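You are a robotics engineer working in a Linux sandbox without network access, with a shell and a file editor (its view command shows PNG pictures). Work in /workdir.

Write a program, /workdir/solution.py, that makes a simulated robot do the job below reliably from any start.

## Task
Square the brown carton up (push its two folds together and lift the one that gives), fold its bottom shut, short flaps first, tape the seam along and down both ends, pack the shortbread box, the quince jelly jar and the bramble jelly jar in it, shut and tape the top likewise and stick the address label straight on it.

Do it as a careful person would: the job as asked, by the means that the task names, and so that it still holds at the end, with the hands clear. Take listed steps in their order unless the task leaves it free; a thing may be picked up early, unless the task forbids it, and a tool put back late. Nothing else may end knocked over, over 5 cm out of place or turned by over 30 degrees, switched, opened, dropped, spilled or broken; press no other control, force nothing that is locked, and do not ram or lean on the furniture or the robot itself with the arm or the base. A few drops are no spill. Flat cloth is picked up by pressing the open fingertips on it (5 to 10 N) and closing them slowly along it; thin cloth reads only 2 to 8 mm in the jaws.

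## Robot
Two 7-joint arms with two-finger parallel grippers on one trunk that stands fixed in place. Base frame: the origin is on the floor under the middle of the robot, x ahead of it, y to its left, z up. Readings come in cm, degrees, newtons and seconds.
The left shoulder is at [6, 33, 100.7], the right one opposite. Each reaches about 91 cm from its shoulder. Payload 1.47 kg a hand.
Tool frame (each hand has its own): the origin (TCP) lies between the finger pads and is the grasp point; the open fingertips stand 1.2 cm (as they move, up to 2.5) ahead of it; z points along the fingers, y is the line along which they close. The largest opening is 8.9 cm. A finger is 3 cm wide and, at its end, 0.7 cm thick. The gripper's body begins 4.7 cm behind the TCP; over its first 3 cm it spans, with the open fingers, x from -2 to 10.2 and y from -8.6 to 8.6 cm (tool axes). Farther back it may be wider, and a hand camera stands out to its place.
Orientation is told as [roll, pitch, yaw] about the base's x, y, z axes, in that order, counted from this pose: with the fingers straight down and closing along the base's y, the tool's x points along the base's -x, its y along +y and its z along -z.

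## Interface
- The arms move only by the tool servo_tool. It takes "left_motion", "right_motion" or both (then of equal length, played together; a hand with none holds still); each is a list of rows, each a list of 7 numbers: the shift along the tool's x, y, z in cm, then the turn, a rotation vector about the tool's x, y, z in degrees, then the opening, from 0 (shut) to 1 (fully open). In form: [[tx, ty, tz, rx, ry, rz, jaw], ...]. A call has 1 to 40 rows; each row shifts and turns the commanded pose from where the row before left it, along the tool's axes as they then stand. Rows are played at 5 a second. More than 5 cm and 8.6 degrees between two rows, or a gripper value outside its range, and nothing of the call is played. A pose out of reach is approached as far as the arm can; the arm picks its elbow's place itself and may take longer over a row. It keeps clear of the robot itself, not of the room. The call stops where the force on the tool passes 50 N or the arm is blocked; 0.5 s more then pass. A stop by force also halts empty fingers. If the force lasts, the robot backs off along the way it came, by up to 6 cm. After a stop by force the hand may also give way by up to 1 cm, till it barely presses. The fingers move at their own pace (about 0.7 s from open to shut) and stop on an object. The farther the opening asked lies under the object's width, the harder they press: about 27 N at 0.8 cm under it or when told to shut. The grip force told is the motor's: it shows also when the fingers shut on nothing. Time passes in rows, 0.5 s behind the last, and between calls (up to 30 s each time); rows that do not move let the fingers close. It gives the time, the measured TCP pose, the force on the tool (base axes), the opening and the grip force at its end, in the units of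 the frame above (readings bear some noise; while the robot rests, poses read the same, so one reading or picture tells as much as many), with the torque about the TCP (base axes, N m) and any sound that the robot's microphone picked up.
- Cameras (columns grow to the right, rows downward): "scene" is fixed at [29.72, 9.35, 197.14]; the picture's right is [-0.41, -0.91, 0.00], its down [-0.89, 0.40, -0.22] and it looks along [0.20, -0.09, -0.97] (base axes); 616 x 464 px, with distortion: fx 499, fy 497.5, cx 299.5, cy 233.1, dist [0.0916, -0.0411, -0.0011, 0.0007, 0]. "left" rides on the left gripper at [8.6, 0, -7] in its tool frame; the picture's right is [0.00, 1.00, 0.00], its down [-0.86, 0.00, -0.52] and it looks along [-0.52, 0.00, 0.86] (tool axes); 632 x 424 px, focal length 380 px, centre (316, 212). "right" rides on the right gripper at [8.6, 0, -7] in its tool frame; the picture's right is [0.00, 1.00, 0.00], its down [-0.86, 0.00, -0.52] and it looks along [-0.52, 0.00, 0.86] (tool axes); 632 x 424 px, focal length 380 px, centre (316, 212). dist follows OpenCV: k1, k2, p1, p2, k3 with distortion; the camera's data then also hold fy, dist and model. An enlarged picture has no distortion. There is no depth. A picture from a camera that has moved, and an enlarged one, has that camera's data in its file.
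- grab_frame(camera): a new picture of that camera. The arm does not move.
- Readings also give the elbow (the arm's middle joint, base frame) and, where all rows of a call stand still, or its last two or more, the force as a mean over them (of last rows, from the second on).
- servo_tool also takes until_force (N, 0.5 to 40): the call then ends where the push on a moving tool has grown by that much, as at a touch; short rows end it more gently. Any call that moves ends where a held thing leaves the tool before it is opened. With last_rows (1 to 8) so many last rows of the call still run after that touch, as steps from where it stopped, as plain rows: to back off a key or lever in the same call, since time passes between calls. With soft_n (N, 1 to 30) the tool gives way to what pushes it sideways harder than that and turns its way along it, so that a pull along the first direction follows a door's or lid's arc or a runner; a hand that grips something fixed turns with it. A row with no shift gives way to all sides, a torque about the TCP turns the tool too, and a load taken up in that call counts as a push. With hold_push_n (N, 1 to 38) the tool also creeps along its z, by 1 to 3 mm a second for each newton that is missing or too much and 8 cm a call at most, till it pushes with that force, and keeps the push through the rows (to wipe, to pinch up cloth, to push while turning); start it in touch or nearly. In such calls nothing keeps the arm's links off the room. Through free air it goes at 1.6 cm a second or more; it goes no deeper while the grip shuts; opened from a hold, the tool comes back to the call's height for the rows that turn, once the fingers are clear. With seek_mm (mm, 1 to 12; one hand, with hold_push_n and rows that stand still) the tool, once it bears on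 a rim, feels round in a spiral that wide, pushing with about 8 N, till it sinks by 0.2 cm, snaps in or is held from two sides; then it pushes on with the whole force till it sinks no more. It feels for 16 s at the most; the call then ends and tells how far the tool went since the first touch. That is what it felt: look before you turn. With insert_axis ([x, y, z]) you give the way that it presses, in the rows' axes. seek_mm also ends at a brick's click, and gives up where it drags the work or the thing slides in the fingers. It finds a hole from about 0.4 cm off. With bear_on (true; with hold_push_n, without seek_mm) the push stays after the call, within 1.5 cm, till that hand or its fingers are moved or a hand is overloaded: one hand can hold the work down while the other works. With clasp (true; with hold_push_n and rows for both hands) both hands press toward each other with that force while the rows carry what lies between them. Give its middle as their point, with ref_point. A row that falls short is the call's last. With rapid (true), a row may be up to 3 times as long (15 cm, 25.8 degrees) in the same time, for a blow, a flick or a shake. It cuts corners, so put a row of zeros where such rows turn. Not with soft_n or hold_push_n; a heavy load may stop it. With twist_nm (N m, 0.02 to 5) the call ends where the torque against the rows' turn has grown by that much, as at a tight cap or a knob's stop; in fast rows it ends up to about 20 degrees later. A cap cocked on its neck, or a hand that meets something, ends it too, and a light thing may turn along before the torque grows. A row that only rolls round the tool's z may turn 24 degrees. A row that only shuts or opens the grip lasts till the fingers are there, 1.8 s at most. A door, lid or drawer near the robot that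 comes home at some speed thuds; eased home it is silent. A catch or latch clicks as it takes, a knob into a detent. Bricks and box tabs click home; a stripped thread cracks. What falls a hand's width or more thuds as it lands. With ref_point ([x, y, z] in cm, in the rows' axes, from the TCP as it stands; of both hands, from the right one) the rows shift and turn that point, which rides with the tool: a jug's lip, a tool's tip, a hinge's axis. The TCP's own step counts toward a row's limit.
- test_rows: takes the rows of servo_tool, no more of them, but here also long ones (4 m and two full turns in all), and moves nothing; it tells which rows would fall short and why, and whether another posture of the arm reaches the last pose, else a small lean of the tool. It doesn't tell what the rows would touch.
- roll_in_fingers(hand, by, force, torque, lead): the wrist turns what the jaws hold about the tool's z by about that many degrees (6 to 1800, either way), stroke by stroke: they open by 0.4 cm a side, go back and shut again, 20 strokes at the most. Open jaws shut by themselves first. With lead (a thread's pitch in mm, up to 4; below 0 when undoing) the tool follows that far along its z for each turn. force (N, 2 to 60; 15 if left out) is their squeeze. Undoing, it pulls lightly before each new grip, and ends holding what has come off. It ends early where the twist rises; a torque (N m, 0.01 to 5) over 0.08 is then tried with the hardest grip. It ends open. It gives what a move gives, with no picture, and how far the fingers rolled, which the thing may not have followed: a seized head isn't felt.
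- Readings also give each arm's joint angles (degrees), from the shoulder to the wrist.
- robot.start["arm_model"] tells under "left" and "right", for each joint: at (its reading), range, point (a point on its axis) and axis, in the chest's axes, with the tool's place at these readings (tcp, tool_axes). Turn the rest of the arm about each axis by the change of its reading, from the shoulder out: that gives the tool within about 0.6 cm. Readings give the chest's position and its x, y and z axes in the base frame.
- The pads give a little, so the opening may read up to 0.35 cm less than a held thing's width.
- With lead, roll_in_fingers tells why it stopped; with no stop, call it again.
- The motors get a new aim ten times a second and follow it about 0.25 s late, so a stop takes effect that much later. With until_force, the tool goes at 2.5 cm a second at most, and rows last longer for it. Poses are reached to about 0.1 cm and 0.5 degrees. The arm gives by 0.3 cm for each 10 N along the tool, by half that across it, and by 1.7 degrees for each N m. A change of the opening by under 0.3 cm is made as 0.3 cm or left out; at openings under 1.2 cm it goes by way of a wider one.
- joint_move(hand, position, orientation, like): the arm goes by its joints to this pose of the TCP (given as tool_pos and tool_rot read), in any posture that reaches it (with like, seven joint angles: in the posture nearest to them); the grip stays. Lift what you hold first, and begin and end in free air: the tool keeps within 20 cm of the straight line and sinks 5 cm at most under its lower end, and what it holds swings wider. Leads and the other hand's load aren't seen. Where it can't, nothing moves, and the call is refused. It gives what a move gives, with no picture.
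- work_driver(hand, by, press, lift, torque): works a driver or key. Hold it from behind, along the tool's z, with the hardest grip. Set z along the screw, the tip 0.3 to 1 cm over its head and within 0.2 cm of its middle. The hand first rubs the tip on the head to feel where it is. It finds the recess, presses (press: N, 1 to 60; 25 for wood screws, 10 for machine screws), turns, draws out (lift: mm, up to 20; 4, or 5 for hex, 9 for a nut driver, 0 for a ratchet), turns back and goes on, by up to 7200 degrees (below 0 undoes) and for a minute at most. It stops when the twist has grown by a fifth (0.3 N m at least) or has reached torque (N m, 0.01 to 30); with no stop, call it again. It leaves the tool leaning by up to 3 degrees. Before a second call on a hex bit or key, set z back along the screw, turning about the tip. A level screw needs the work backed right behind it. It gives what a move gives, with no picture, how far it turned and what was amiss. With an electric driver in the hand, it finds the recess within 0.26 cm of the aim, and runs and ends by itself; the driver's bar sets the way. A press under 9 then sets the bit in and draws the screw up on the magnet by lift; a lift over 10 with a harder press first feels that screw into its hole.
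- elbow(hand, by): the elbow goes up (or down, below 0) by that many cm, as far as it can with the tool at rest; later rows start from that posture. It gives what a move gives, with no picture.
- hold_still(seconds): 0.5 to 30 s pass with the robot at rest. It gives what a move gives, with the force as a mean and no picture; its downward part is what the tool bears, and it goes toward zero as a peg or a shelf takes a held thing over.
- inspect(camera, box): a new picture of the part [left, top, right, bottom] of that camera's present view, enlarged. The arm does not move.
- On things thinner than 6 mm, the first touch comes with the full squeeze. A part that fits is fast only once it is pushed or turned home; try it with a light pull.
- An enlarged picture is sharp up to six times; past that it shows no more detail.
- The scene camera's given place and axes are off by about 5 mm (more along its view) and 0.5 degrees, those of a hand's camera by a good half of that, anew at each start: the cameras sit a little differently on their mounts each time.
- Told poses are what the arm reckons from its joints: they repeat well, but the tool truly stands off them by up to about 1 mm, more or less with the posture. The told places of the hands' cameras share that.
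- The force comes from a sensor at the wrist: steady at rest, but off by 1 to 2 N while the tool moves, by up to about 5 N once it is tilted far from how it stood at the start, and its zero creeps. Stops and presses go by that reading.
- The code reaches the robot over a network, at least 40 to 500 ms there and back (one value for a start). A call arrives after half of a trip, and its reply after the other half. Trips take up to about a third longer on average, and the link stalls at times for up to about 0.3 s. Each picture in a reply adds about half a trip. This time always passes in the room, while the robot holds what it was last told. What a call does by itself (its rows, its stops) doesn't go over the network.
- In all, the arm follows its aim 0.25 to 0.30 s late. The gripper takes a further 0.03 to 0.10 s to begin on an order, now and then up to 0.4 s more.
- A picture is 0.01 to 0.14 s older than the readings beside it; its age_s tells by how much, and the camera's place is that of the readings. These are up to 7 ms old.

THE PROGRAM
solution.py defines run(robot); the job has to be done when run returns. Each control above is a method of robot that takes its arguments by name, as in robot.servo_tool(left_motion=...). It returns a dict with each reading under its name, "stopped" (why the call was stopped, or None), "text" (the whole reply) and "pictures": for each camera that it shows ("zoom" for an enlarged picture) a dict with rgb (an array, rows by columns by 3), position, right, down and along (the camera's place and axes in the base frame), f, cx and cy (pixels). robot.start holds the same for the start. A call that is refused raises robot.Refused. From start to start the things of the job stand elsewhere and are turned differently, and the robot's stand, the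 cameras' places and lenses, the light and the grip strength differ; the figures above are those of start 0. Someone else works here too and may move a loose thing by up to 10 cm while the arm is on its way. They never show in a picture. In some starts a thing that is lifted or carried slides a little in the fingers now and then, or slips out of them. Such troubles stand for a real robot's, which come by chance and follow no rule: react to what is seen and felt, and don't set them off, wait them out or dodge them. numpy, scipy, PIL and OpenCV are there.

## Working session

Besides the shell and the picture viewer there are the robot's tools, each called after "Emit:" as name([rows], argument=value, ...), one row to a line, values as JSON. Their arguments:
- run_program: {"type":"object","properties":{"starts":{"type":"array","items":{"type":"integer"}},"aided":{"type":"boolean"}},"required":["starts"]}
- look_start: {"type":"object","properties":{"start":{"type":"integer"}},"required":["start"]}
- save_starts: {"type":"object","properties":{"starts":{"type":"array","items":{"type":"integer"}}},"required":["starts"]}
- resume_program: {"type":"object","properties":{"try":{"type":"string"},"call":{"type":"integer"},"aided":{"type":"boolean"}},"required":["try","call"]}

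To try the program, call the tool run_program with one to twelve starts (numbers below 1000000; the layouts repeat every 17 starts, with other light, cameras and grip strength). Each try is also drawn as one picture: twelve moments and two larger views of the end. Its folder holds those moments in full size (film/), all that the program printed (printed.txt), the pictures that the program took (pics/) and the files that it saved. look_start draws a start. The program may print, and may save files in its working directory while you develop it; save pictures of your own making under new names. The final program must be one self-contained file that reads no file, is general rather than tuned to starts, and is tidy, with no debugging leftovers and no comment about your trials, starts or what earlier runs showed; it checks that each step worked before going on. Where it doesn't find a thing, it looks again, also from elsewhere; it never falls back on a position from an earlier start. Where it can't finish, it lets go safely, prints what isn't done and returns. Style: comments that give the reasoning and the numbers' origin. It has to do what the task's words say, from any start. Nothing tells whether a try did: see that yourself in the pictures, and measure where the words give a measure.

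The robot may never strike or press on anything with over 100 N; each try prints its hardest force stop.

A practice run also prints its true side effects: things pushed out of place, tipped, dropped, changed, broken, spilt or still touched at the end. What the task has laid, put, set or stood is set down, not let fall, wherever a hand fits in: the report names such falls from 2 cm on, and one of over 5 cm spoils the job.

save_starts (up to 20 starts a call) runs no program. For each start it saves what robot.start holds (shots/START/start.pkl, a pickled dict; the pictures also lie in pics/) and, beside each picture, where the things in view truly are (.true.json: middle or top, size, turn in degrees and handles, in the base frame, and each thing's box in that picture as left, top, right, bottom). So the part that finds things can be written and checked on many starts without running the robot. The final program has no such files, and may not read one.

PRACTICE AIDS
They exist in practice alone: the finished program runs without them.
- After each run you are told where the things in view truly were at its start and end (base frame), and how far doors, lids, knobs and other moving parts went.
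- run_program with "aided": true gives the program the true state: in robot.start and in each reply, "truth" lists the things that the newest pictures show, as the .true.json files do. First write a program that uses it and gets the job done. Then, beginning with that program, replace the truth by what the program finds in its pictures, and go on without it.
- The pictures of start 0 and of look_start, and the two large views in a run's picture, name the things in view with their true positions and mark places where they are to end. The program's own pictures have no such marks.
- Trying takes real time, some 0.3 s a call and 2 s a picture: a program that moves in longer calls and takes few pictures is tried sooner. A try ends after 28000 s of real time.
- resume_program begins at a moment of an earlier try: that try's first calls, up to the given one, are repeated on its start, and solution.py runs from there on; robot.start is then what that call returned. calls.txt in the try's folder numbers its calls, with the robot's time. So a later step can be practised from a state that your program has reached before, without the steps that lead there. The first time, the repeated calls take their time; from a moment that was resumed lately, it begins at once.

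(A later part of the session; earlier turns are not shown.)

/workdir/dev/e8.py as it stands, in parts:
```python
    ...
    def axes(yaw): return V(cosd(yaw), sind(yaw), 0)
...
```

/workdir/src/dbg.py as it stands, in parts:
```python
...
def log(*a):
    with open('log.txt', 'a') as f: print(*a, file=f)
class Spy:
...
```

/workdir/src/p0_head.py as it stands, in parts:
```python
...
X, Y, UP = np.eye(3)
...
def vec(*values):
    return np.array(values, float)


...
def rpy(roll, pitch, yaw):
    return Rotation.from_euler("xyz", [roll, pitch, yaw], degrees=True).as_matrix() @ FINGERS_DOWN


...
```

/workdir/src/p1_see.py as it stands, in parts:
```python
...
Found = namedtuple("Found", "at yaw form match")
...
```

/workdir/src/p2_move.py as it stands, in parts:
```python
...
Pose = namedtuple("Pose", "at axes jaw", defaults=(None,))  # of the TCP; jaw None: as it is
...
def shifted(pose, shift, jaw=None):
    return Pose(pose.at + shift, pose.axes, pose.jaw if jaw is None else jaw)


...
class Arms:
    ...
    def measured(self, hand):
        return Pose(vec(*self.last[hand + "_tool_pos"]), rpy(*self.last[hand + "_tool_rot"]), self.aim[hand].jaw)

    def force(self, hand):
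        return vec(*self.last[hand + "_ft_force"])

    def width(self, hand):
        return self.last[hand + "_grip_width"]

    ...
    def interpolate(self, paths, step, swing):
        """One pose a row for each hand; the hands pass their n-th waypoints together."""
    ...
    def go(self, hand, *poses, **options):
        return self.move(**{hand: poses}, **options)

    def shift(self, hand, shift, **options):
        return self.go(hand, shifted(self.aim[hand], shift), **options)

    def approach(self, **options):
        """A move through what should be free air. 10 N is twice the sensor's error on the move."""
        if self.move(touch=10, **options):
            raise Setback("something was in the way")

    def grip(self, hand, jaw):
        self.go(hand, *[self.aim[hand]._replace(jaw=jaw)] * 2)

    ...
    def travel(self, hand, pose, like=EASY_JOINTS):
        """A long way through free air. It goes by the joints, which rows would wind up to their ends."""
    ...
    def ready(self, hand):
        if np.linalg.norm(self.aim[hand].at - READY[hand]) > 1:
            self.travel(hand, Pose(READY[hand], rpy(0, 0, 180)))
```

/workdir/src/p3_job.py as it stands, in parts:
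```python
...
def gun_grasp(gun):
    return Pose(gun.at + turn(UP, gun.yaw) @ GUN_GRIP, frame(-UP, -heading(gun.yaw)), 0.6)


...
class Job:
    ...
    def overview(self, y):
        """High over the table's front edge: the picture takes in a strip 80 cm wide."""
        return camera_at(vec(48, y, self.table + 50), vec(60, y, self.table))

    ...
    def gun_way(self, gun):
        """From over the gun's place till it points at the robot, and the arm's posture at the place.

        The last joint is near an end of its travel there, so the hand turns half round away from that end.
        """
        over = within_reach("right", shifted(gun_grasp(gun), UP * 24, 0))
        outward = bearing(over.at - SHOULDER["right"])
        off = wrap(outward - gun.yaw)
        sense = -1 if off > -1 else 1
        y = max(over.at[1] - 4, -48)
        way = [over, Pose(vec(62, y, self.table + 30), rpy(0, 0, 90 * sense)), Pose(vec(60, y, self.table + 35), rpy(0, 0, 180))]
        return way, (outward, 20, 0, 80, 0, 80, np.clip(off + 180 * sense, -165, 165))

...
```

```bash
cd /workdir && src/lg 068:2 176 196 j; src/lg 068:2 242 262; ls runs/066_start5 | head -20; ls runs/068_start2 | grep -v '^v'
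```

```text
176 [378] see_carton:681 R 55.0,-31.0,106.0 F -0,0,0 w8.9 j -4,2,6,99,-0,78,2
   FIT card lv10.6 [90, 52, 85] -> [61.55, 1.53] -57.8 [90.0, 53.0, 85.0, 50.0, 88.0, 1.0, 0.0, 0.0, 0.0] m0.92
   FIT card lv10.6 [90, 90, 90] -> [61.56, 1.52] -57.9 [90.0, 90.0, 90.0, 92.0, 90.0, 1.0, 0.0, 0.0, 0.0] m0.85
   TRUE [56.3, -1.8, 84.6] -58.0 90 bbf=49 bw=90 fbf=47 lbf=86 lw=90 rbf=86 rw=90
177 [384] pick_gun:1224 R 65.7,-25.9,99.1 F -0,0,0 w8.9 j -1,26,10,78,-5,76,-175
178 [386] pick_gun:1225 R 65.7,-25.7,88.2 F -0,0,1 w8.9 j -2,30,10,91,-6,60,-174
179 PIC v179_right pick_gun:1226
   FIT red lv5.0 [] -> [62.52, -26.43] 5.2 [] m0.93
180 [388] pick_gun:1236 R 65.3,-26.1,84.1 F -0,0,0 w5.4 j -2,32,10,94,-7,54,-175
181 [391] pick_gun:1237 R 65.3,-26.1,77.1 F 0,1,0 w5.4 j -5,39,13,96,-12,46,-171
182 [393] pick_gun:1238 R 65.3,-26.1,77.1 F 1,0,0 w2.2 j -5,39,13,96,-12,46,-171
183 [396] pick_gun:1245 R 65.2,-26.1,101.1 F 0,0,-4 w2.2 j -6,26,18,76,-8,80,-174
   HELD 184 red tape gun [-6.7, 1.7, 0.3, 2.7, -0.0, 0.2] tilt 1 [71.8, -23.8, 100.7] 5.0
185 [403] pick_gun:1246 R 60.0,-30.2,109.0 F 0,0,-4 w2.2 j 5,13,-3,80,1,86,3
   HELD 186 red tape gun [-6.4, 1.6, 4.2, 1.1, -0.0, -1.3] tilt 37 [53.6, -31.8, 104.7] 179.0
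187 REFUSED joint_move ['run_tape:1306', 'action:1390'] it found no way there; nothing moved
!!  Setback the right arm finds no way: it found no way there; nothing moved ['achieve:727', 'action:1390', 'run_tape:1306', 'travel:561']
188 [406] stand_aside:653 L 48.0,51.5,110.9 F 0,-0,0 w8.8 j -2,-12,-21,108,-0,74,-23
189 [413] return_gun:1257 R 65.3,-26.2,101.1 F 0,0,-4 w2.2 j -6,25,16,78,-7,78,-174
191 [416] return_gun:1258 R 65.3,-26.2,84.1 F -1,0,-0 w2.2 j -6,32,16,95,-10,53,-172
   HELD 192 red tape gun [-6.8, 1.8, 2.6, 1.9, 0.0, -0.6] tilt 19 [72.0, -23.8, 81.5] 5.0
193 [421] return_gun:1259 R 65.5,-26.1,77.4 F 1,-0,-0 w2.2 j -6,40,15,96,-12,47,-171 stopped in row 19 (right hand): the force on the tool changed by as much as was asked; the commanded pose now lies on the row's line, as far alon
   HELD 194 red tape gun [-6.7, 1.8, 0.5, 2.7, 0.0, 0.5] tilt 0 [72.0, -23.7, 76.9] 5.0
195 [423] return_gun:1261 R 65.4,-26.1,77.4 F -0,0,0 w5.4 j -6,39,15,96,-12,47,-171
196 [425] return_gun:1262 R 65.2,-26.0,99.4 F 0,0,-0 w5.4 j -8,26,19,80,-8,76,-174
242 [532] pick_gun:1224 R 65.3,-26.2,99.0 F -0,0,-1 w8.9
243 [533] pick_gun:1225 R 65.4,-26.1,88.2 F -0,-0,0 w8.9
244 PIC v244_right pick_gun:1226
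   FIT red lv5.0 [] -> [62.51, -26.23] 4.5 [] m0.93
245 [535] pick_gun:1236 R 65.4,-25.9,84.1 F -0,0,-0 w5.4
246 [538] pick_gun:1237 R 65.3,-25.9,77.0 F -0,0,-0 w5.4
247 [540] pick_gun:1238 R 65.3,-25.9,77.0 F -1,-0,-0 w2.2
248 [543] pick_gun:1245 R 65.3,-26.0,95.1 F 0,0,-1 w0.0 stopped in row 10 (right hand): the held thing left the tool
   HELD 249 address label [0.6, -15.1, 13.6] tilt 0 [65.9, -41.1, 81.5] -65.0
!!  Dropped the right hand lost what it held ['go:526', 'move:1603', 'move:503', 'note:468']
250 [545] withdraw:756 R 65.3,-26.0,101.9 F -0,0,-1 w0.0
251 [550] withdraw:761 R 55.0,-31.1,106.0 F 0,0,-0 w0.0
252 [552] see_carton:681 L 44.3,14.6,109.6 F 0,1,1 w8.8
253 PIC v253_left see_carton:681
254 [554] see_carton:681 L 55.0,31.0,106.0 F 0,-0,0 w8.8
255 [557] see_carton:681 R 44.2,-11.7,109.5 F 0,0,-0 w0.0
256 [558] see_carton:681 R 44.2,-11.7,109.5 F 0,0,-0 w8.8
257 PIC v257_right see_carton:681
258 [562] see_carton:681 R 55.0,-31.0,106.0 F -0,0,-0 w8.8
   FIT card lv10.6 [90, 52, 85] -> [61.55, 1.45] -58.1 [90.0, 49.0, 88.0, 50.0, 84.0, 0.0, 1.0, 1.0, 1.0] m0.94
   FIT card lv10.6 [90, 90, 90] -> [61.55, 1.46] -58.1 [90.0, 91.0, 90.0, 93.0, 90.0, 0.0, 0.0, 1.0, 1.0] m0.88
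   TRUE [56.3, -1.8, 84.6] -58.0 90 bbf=49 bw=90 fbf=47 lbf=86 lw=90 rbf=86 rw=90
259 [569] carry:1110 L 52.6,15.5,96.2 F -0,0,1 w3.5 R 69.6,-13.1,96.1 F -0,1,0 w3.5
260 [574] carry:1111 L 53.4,14.2,86.2 F -0,1,0 w3.5 R 68.8,-11.8,86.1 F 0,0,0 w3.5
261 [575] squeeze:1083 L 54.4,12.7,86.1 F -4,7,2 w3.5 R 68.0,-10.7,86.2 F 4,-5,-0 w3.6
262 [578] carry:1114 L 61.3,18.4,86.1 F -0,7,-0 w3.6 R 60.8,-8.7,86.1 F -1,-8,2 w3.6
calls.txt
film
film.png
log.txt
pics
printed.txt
solution.py
state1.txt
state2.txt
state3.txt
state4.txt
state5.txt
state6.txt
state7.txt
v004_left.json
v004_left.png
v005_right.json
v005_right.png
v007_right.json
v007_right.png
calls.txt
film
film.png
log.txt
pics
printed.txt
solution.py
state1.txt
state2.txt
state3.txt
```

View /workdir/runs/068_start2/film.png

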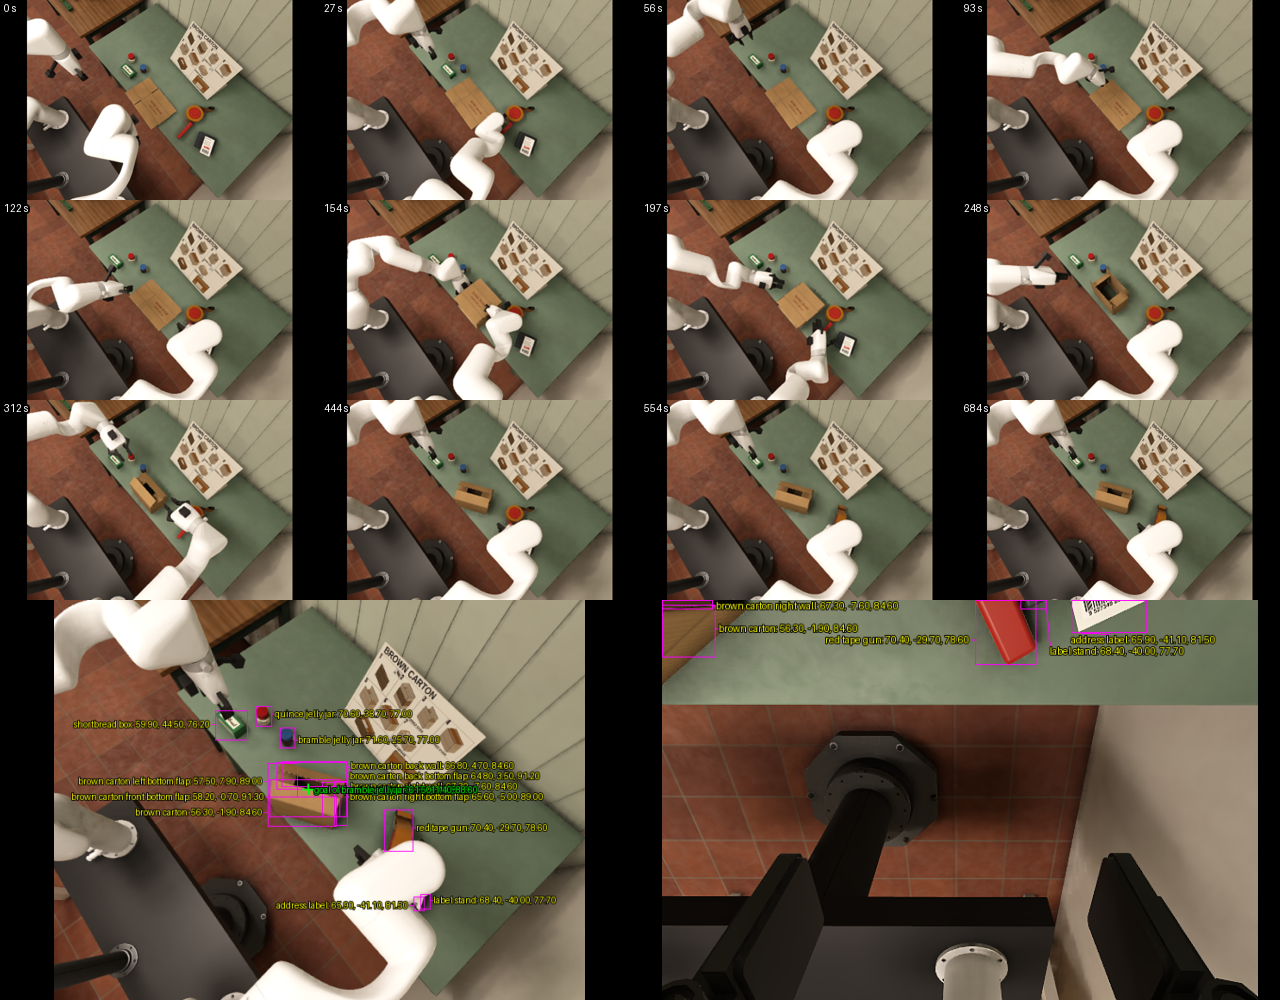

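```bash
cd /workdir && awk '/def gun_way/,/def run_tape/' runs/066_start5/solution.py; grep -n "gun_at(-wall - 8\|roll((-wall - 8\|roll((end - 4\|roll((end + 3.5" runs/066_start5/solution.py; grep -l "held thing left" runs/*/log.txt runs/*/printed.txt 2>/dev/null | head -30; src/lg 066:5 "pick_gun|return_gun" | head -30
```

```text
    def gun_way(self, gun):
        """From over the gun's place to hanging roller down, and the last joint's angle at the place.

        That joint is near an end of its travel there, so the hand turns half round away from that end.
        """
        over = shifted(gun_grasp(gun), UP * 26)
        off = wrap(bearing(over.at - SHOULDER["right"]) - gun.yaw)
        sense = -1 if off > -1 else 1
        y = max(over.at[1] - 4, -48)
        way = [Pose(over.at, over.axes), Pose(vec(62, y, self.table + 31), rpy(0, 0, 90 * sense)),
               Pose(vec(60, y, self.table + 35), rpy(0, 0, 180)), Pose(vec(62, max(y, -34), self.table + 40), rpy(0, 90, 180))]
        return way, float(np.clip(off + 180 * sense, -165, 165))

    def pick_gun(self):
        arms = self.arms
        for _ in range(3):
            grasp, before = gun_grasp(self.gun), self.gun
            arms.by_joints("right", shifted(grasp, UP * 22), [bearing(grasp.at - SHOULDER["right"]), 20, 0, 80, 0, 80, self.gun_way(before)[1]])
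            self.gun = find(self.look(right=shifted(grasp, UP * 11, 1)), GUN, self.table, before.at, before.yaw, 14, 40)
            if self.gun.match < GOOD_MATCH:
                arms.shift("right", UP * 12)
                arms.ready("right")
                self.gun = self.search(GUN, "tape gun", "right")
            elif flat_distance(self.gun.at, before.at) < 2 and abs(wrap(self.gun.yaw - before.yaw)) < 5:
                break
            else:
                arms.shift("right", UP * 12)
        grasp = gun_grasp(self.gun)
        arms.go("right", shifted(grasp, UP * 7))
        arms.approach(right=[grasp], step=1)
        arms.grip("right", 0)
        if abs(arms.width("right") - 2.0) > 0.6:
            arms.grip("right", 0.6)
            raise Setback("the fingers missed the gun's handle")
        arms.carrying, self.put_back = "right", self.return_gun
        self.gun_home = self.gun_home or self.gun
        way = self.gun_way(self.gun)[0]
        arms.go("right", shifted(grasp, UP * 4, 0), way[0], step=2)
        arms.go("right", *way[1:], swing=6)

    def return_gun(self):
        """Lays the gun down where it was first taken up, from wherever the hand is."""
        arms, grasp, here = self.arms, gun_grasp(self.gun_home), self.arms.aim["right"]
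        way = self.gun_way(self.gun_home)[0]
        nearest = int(np.argmax([np.trace(pose.axes.T @ here.axes) for pose in way]))
        low = way[nearest].at[2] - here.at[2]
        arms.go("right", shifted(here, UP * max(0, low)), *way[nearest::-1], swing=6)
        arms.go("right", shifted(grasp, UP * 7, 0), step=2)
        arms.go("right", shifted(grasp, -UP * 0.3, 0), step=0.4, touch=10)  # enough to level it if it droops
        arms.carrying = None
        arms.grip("right", 0.6)
        arms.shift("right", UP * 22)
        arms.ready("right")
        self.gun = self.gun_home

    def run_tape(self, foot):
1305:        roll((end + 3.5, -TAPE_DOWN, -45), (end + 3.5, -TAPE_DOWN, -78), step=1.5, swing=6)
1307:        roll((end + 3.5, 4, -55), (end - 4, 10, -10), step=3, swing=6)
runs/033_start17/log.txt
runs/034_start17/log.txt
runs/042_start17/log.txt
runs/044_start17/log.txt
runs/045_start17/log.txt
runs/050_start17/log.txt
runs/055_start17/log.txt
runs/060_start17/log.txt
runs/062_start17/log.txt
runs/063_start17/log.txt
runs/064_start17/log.txt
runs/065_start17/log.txt
runs/066_start0/log.txt
runs/066_start1/log.txt
runs/066_start14/log.txt
runs/066_start2/log.txt
runs/066_start5/log.txt
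runs/067_start0/log.txt
runs/067_start1/log.txt
runs/067_start14/log.txt
runs/067_start16/log.txt
runs/067_start2/log.txt
runs/068_start0/log.txt
runs/068_start1/log.txt
runs/068_start14/log.txt
runs/068_start16/log.txt
runs/068_start2/log.txt
runs/068_start3/log.txt
runs/009_start0/printed.txt
runs/017_start0/printed.txt
176 [403] pick_gun:1177 R 65.5,-55.6,99.1 F -0,0,0 w8.8
177 [404] pick_gun:1178 R 65.5,-55.5,88.0 F -0,0,-0 w8.8
178 PIC v178_right pick_gun:1178
179 [407] pick_gun:1188 R 65.4,-55.9,84.2 F -0,0,0 w5.3
180 [410] pick_gun:1189 R 65.4,-56.0,77.2 F -0,0,0 w5.3
181 [412] pick_gun:1190 R 65.4,-56.0,77.3 F -2,1,3 w2.2
182 [415] pick_gun:1197 R 65.4,-55.9,103.2 F -0,0,-4 w2.2
184 [425] pick_gun:1198 R 61.4,-38.7,112.6 F -0,0,-4 w2.2
185 [427] pick_gun:1198 R 62.1,-34.0,114.2 F -1,0,-3 w2.2
269 [559] return_gun:1206 R 61.6,-47.7,106.0 F -0,1,-4 w2.2
270 [564] return_gun:1206 R 65.0,-55.6,103.5 F 0,0,-5 w2.2
272 [567] return_gun:1207 R 65.2,-55.9,84.7 F -0,1,-4 w2.2
274 [572] return_gun:1208 R 65.2,-55.9,77.4 F -0,1,-4 w2.2
276 [574] return_gun:1210 R 65.2,-55.9,77.4 F -0,1,-0 w5.3
277 [576] return_gun:1211 R 65.1,-55.8,99.3 F -0,0,-1 w5.3
423 [926] pick_gun:1177 R 65.4,-56.0,99.2 F -0,1,-0 w8.9
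424 [928] pick_gun:1178 R 65.2,-55.8,88.2 F -1,1,0 w8.9
425 PIC v425_right pick_gun:1178
426 [930] pick_gun:1188 R 64.8,-55.9,83.9 F -1,1,0 w5.3
427 [934] pick_gun:1189 R 64.8,-55.8,76.9 F -0,1,0 w5.3
428 [935] pick_gun:1190 R 64.8,-55.8,76.9 F -2,1,2 w2.1
429 [939] pick_gun:1197 R 64.8,-55.9,102.8 F -1,1,-4 w2.1
431 [948] pick_gun:1198 R 61.2,-39.7,111.9 F -1,1,-4 w2.2
432 [951] pick_gun:1198 R 62.0,-34.0,113.9 F -1,1,-4 w2.2
461 [996] return_gun:1206 R 61.0,-48.1,107.0 F -0,1,-4 w2.2
462 [1002] return_gun:1206 R 65.4,-56.0,102.9 F -0,1,-4 w2.2
464 [1005] return_gun:1207 R 65.3,-55.9,84.0 F 0,1,-2 w2.2
466 [1010] return_gun:1208 R 65.3,-55.9,76.8 F -1,1,-0 w2.1
468 [1012] return_gun:1210 R 65.2,-55.9,76.7 F -0,1,0 w5.3
469 [1015] return_gun:1211 R 65.3,-55.9,98.8 F -0,1,0 w5.3
```

```bash
cd /workdir && src/lg 068:1 181 236 j | cut -c1-150 | grep -v "^   " | awk 'NR%2==1'; grep "run_tape" runs/066_start5/log.txt | grep " R " | head -60 | awk 'NR%3==1' | cut -c1-140
```

```text
181 [437] pick_gun:1246 R 60.0,-25.1,108.8 F 0,0,-3 w2.2 j 18,15,-12,79,3,87,6
184 [444] run_tape:1307 L 56.0,13.8,108.3 F -0,0,-0 w8.9 j -67,-31,65,118,69,66,100
186 [448] hold:1296 L 56.1,13.7,97.3 F 0,-0,-0 w4.4 j -74,-27,80,128,78,53,88
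188 [451] hold:1298 L 56.3,13.8,92.5 F 0,-0,9 w4.5 j -83,-25,93,130,84,48,80
190 [454] hold:1299 L 56.3,13.8,92.0 F -1,-1,13 w4.5 j -85,-26,94,130,86,48,79
192 [456] run_tape:1313 R 81.0,-21.4,107.8 F 3,-0,-6 w2.2 j -44,53,72,86,110,13,-116
196 [462] run_tape:1315 R 80.7,-19.8,92.8 F 2,-1,-6 w2.2 j -40,64,64,87,118,17,-118
200 [466] bear:1292 R 80.3,-19.2,92.8 F 5,-4,-6 w2.2 j -40,64,65,88,121,17,-122
204 [469] bear:1292 R 80.2,-19.2,92.9 F 6,-6,-6 w2.2 j -40,64,64,88,121,17,-123
208 [473] bear:1292 R 79.6,-19.4,94.6 F 6,-6,-6 w2.2 j -43,63,66,91,122,22,-124
212 [484] run_tape:1324 R 73.4,-10.7,106.9 F 3,-1,4 w2.4 j -38,34,61,103,146,28,-152 heard: rip, rip
215 [492] bear:1292 R 69.1,-4.8,111.0 F 2,-1,1 w2.2 j -17,15,42,107,155,29,-167
219 [495] bear:1292 R 69.1,-4.8,111.0 F 2,-1,3 w2.2 j -17,15,42,108,155,29,-167
223 [503] run_tape:1327 R 60.2,7.5,111.4 F 3,-2,4 w2.2 j 112,64,-94,114,165,37,-112 heard: rip, rip
226 [510] run_tape:1333 L 52.0,56.1,112.0 F -0,-0,0 w4.4 j -75,-9,40,105,18,66,-39 R 60.1,7.8,111.4 F 2,-1,2 w2.2 j 112,64,-94,114,165,38,-112
229 [514] run_tape:1335 R 56.2,13.2,111.4 F 3,-1,4 w2.2 j 117,67,-93,109,166,28,-110 heard: rip
232 [522] run_tape:1336 R 48.0,24.7,104.8 F 2,-0,5 w2.3 j 120,90,-93,96,164,11,-128 right hand out of reach, approached as far as the arm can: row 5 (
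!!  Setback the arm met something or fell short ['roll:1288', 'go:526', 'move:1603', 'move:516']
236 [529] return_gun:1253 R 46.3,27.1,102.7 F 2,-1,-3 w2.2 j 120,89,-90,90,171,6,-145 right hand out of reach, approached as far as the arm can: row 1
196 [445] run_tape:1261 R 76.8,-35.3,108.0 F -0,0,-4 w2.2 j -1,45,-27,88,-49,-68,94
208 [455] run_tape:1267 R 75.6,-33.1,94.9 F 2,-4,-4 w2.2 j -1,56,-21,94,-39,-75,92 heard: rip
215 [473] run_tape:1272 R 67.5,-17.0,111.2 F -0,1,-4 w2.2 j 36,22,-38,124,-29,-62,30 heard: rip
226 [488] run_tape:1281 L 52.0,45.0,112.0 F 0,-0,0 w4.4 j -14,-16,-3,114,5,62,-18 R 60.5,-3.3,111.4 F -0,-0,8 w2.2 j 61,17,-36,133,-0,-57,1
244 [516] run_tape:1292 R 48.5,20.1,100.1 F -0,0,1 w2.2 j 97,51,-40,110,49,-51,-70 heard: rip
254 [527] run_tape:1297 R 46.8,23.1,92.1 F -3,5,-4 w2.2 j 97,66,-38,100,57,-51,-76 heard: rip
260 [535] run_tape:1302 R 50.9,15.2,103.2 F -1,1,-4 w2.2 j 87,39,-32,118,39,-57,-41
267 [550] run_tape:1307 R 57.5,2.5,120.4 F -0,0,-4 w2.2 j 76,5,-35,126,21,-42,-23
447 [974] run_tape:1263 R 77.1,-31.9,89.4 F -1,1,-4 w2.2 j 2,59,-24,90,-45,-66,91
524 [1130] run_tape:1263 R 77.2,-31.6,89.6 F -1,1,-4 w2.2 j 2,59,-24,90,-45,-66,90
538 [1148] run_tape:1272 R 69.8,-21.7,103.1 F -0,0,7 w2.2 j 25,38,-33,118,-29,-74,49 heard: rip, rip
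551 [1163] run_tape:1275 R 60.4,-3.3,105.6 F -0,-0,5 w2.2 j 62,27,-37,133,1,-66,6 heard: rip, rip
559 [1180] run_tape:1284 R 49.1,19.2,94.6 F -1,1,-1 w2.2 j 98,60,-42,110,48,-53,-59 heard: rip
580 [1205] run_tape:1297 R 46.9,23.2,87.5 F -3,5,-4 w2.2 j 99,75,-41,96,61,-50,-71 heard: rip
588 [1215] run_tape:1305 R 45.8,25.6,86.8 F -1,1,-4 w2.2 j 99,79,-40,87,69,-48,-78
```

```bash
cd /workdir && ls runs/068_start2/pics | sed -n 1,400p | grep -E "png" | awk -F_ '$1>=178 && $1<=196'; sed -n 180,190p runs/068_start2/calls.txt | cut -c1-200
```

```text
184_left.png
188_right.png
192_left.png
195_right.png
180 387.5 s servo_tool
181 391.1 s servo_tool
182 392.6 s servo_tool
183 395.9 s servo_tool
184 396.1 s grab_frame
185 403.3 s servo_tool
186 403.5 s grab_frame
187 406.0 s joint_move
188 413.3 s servo_tool
189 413.5 s grab_frame
190 416.1 s servo_tool
```

```bash
cd /workdir && ls runs/068_start2/pics | grep png | tr '\n' ' '; cat dev/mont.py
```

```text
000_left.png 000_right.png 000_scene.png 005_left.png 009_right.png 023_left.png 029_left.png 032_left.png 040_left.png 044_left.png 049_right.png 068_left.png 073_right.png 077_left.png 081_right.png 085_left.png 088_right.png 115_left.png 120_right.png 133_left.png 138_right.png 149_left.png 153_right.png 184_left.png 188_right.png 192_left.png 195_right.png 207_left.png 212_right.png 216_right.png 222_right.png 224_right.png 228_right.png 230_right.png 233_right.png 239_left.png 243_right.png 256_left.png 260_right.png 263_left.png 266_right.png 278_left.png 282_right.png 287_right.png 292_right.png 296_left.png 301_right.png 313_left.png 317_right.png 320_left.png 323_right.png 335_left.png 339_right.png 344_right.png 347_right.png 350_right.png 353_right.png 356_right.png import sys
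from PIL import Image, ImageDraw
def mont(files, out, cols=2, scale=1.0):
    ims=[Image.open(f).convert('RGB') for f in files]
    ims=[i.resize((int(i.width*scale),int(i.height*scale)),Image.LANCZOS) for i in ims]
    w=max(i.width for i in ims); h=max(i.height for i in ims)
    W=Image.new('RGB',(w*cols,h*((len(ims)+cols-1)//cols)))
    for k,(i,f) in enumerate(zip(ims,files)):
        ImageDraw.Draw(i).text((3,3),f.split('/')[-1],fill=(255,255,0))
        W.paste(i,((k%cols)*w,(k//cols)*h))
    W.save(out)
if __name__=='__main__':
    mont(sys.argv[3:], '/workdir/tmp/m.png', int(sys.argv[1]), float(sys.argv[2]))
```

```bash
cd /workdir && d=runs/068_start2/pics; python dev/mont.py 3 0.6 $d/216_right.png $d/222_right.png $d/224_right.png $d/228_right.png $d/230_right.png $d/353_right.png
```

```text
(no output)
```

View /workdir/tmp/m.png

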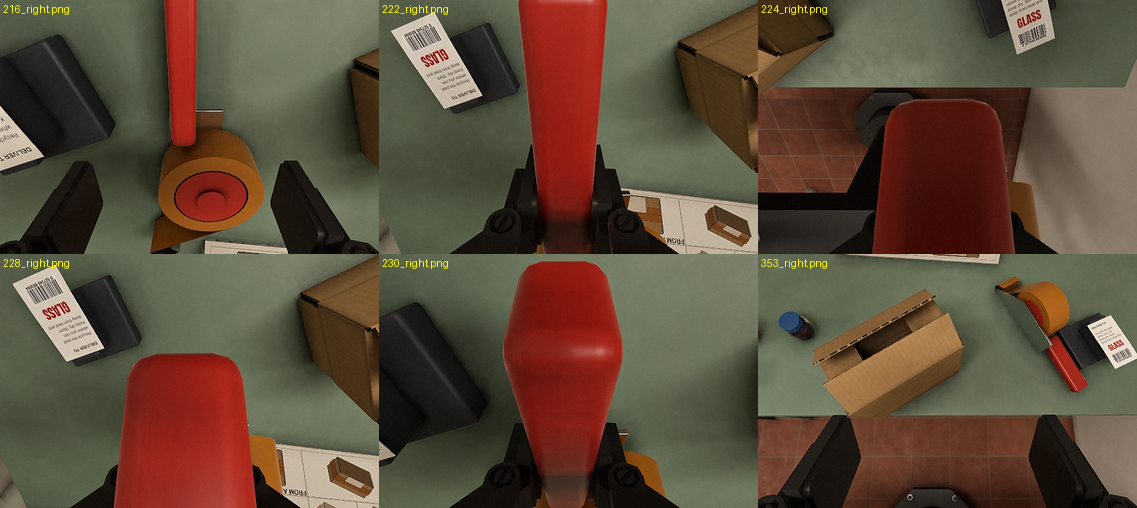

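```bash
cd /workdir && python - <<'EOF'
p='src/p3_job.py'; s=open(p).read()
s=s.replace('''        way = [over, Pose(vec(62, y, self.table + 30), rpy(0, 0, 90 * sense)), Pose(vec(60, y, self.table + 35), rpy(0, 0, 180))]
''','''        way = [over, Pose(vec(62, y, self.table + 30), rpy(0, 0, 90 * sense)), Pose(vec(60, y, self.table + 35), rpy(0, 0, 180)),
               Pose(vec(62, max(y, -34), self.table + 40), rpy(0, 90, 180))]
''')
open(p,'w').write(s)
EOF
cat > src/x3.py <<'EOF'
def run(robot):
    global SPY
    SPY = Spy(robot); job = Job(SPY); arms = job.arms
    def truth(cam='right'):
        r = robot.grab_frame(camera=cam); return {t['name']: t for t in r.get('truth') or []}
    arms.ready('left'); arms.ready('right'); arms.travel('right', job.overview(-30))
    for cycle in range(4):
        arms.travel('right', job.overview(-30))
        g = truth().get('red tape gun'); log('GUN', g and (g['centre'], g['yaw'], g['tilt']))
        if not g or g['tilt'] > 3: return
        job.gun = Found(vec(*g['handles'][0][:2], 74), g['yaw'], (), 1); job.gun_home = job.gun_home or job.gun
        try:
            grasp = gun_grasp(job.gun)
            arms.travel('right', shifted(grasp, UP * 22, 1), job.gun_way(job.gun)[1])
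            arms.go('right', shifted(grasp, UP * 7)); arms.approach(right=[grasp], step=1); arms.grip('right', 0)
            if arms.width('right') < 1.5: log('MISSED'); arms.grip('right', 1); arms.shift('right', UP * 22); continue
            arms.carrying = 'right'; t0 = arms.last['t']; way = job.gun_way(job.gun)[0]
            def play(poses, step, swing):
                tr = arms.interpolate({'right': poses}, step, swing)['right']
                for k in range(0, len(tr), 4):
                    arms.go('right', *tr[k:k + 4], step=5, swing=8.5); P = arms.measured('right')
                    log('  T', cycle, round(arms.last['t'] - t0, 1), P.at.round(0), (P.axes.T @ vec(*arms.last['right_torque'])).round(3), (P.axes.T @ arms.force('right')).round(1), arms.width('right'))
            def held():
                P = arms.measured('right'); t = truth().get('red tape gun')
                if t: log('HELD', cycle, round(arms.last['t'] - t0, 1), np.concatenate([P.axes.T @ (vec(*c) - P.at) for c in (t['centre'], t['handles'][0])]).round(1).tolist())
            play([shifted(grasp, UP * 4)], 1, 6); held()
            play([way[0]], 2, 6); held(); play(way[1:-1], 4, 6); held(); play(way[-1:], 4, 6); held()
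            for k in range(3):
                play([shifted(way[-1], vec(0, 20, -10)), way[-1]], 1, 6); held()
            play(way[::-1], 4, 6); held()
            arms.go('right', shifted(grasp, UP * 7), step=2); arms.go('right', shifted(grasp, -UP * 0.3), step=0.4, touch=10)
            arms.carrying = None; arms.grip('right', 0.6); arms.shift('right', UP * 22)
        except Setback as e:
            log('!!', e, 'after', round(arms.last['t'] - t0, 1), arms.measured('right').at.round(0)); arms.shift('right', UP * 10); arms.ready('right')
EOF
src/mk x3.py
```

```text
(no output)
```

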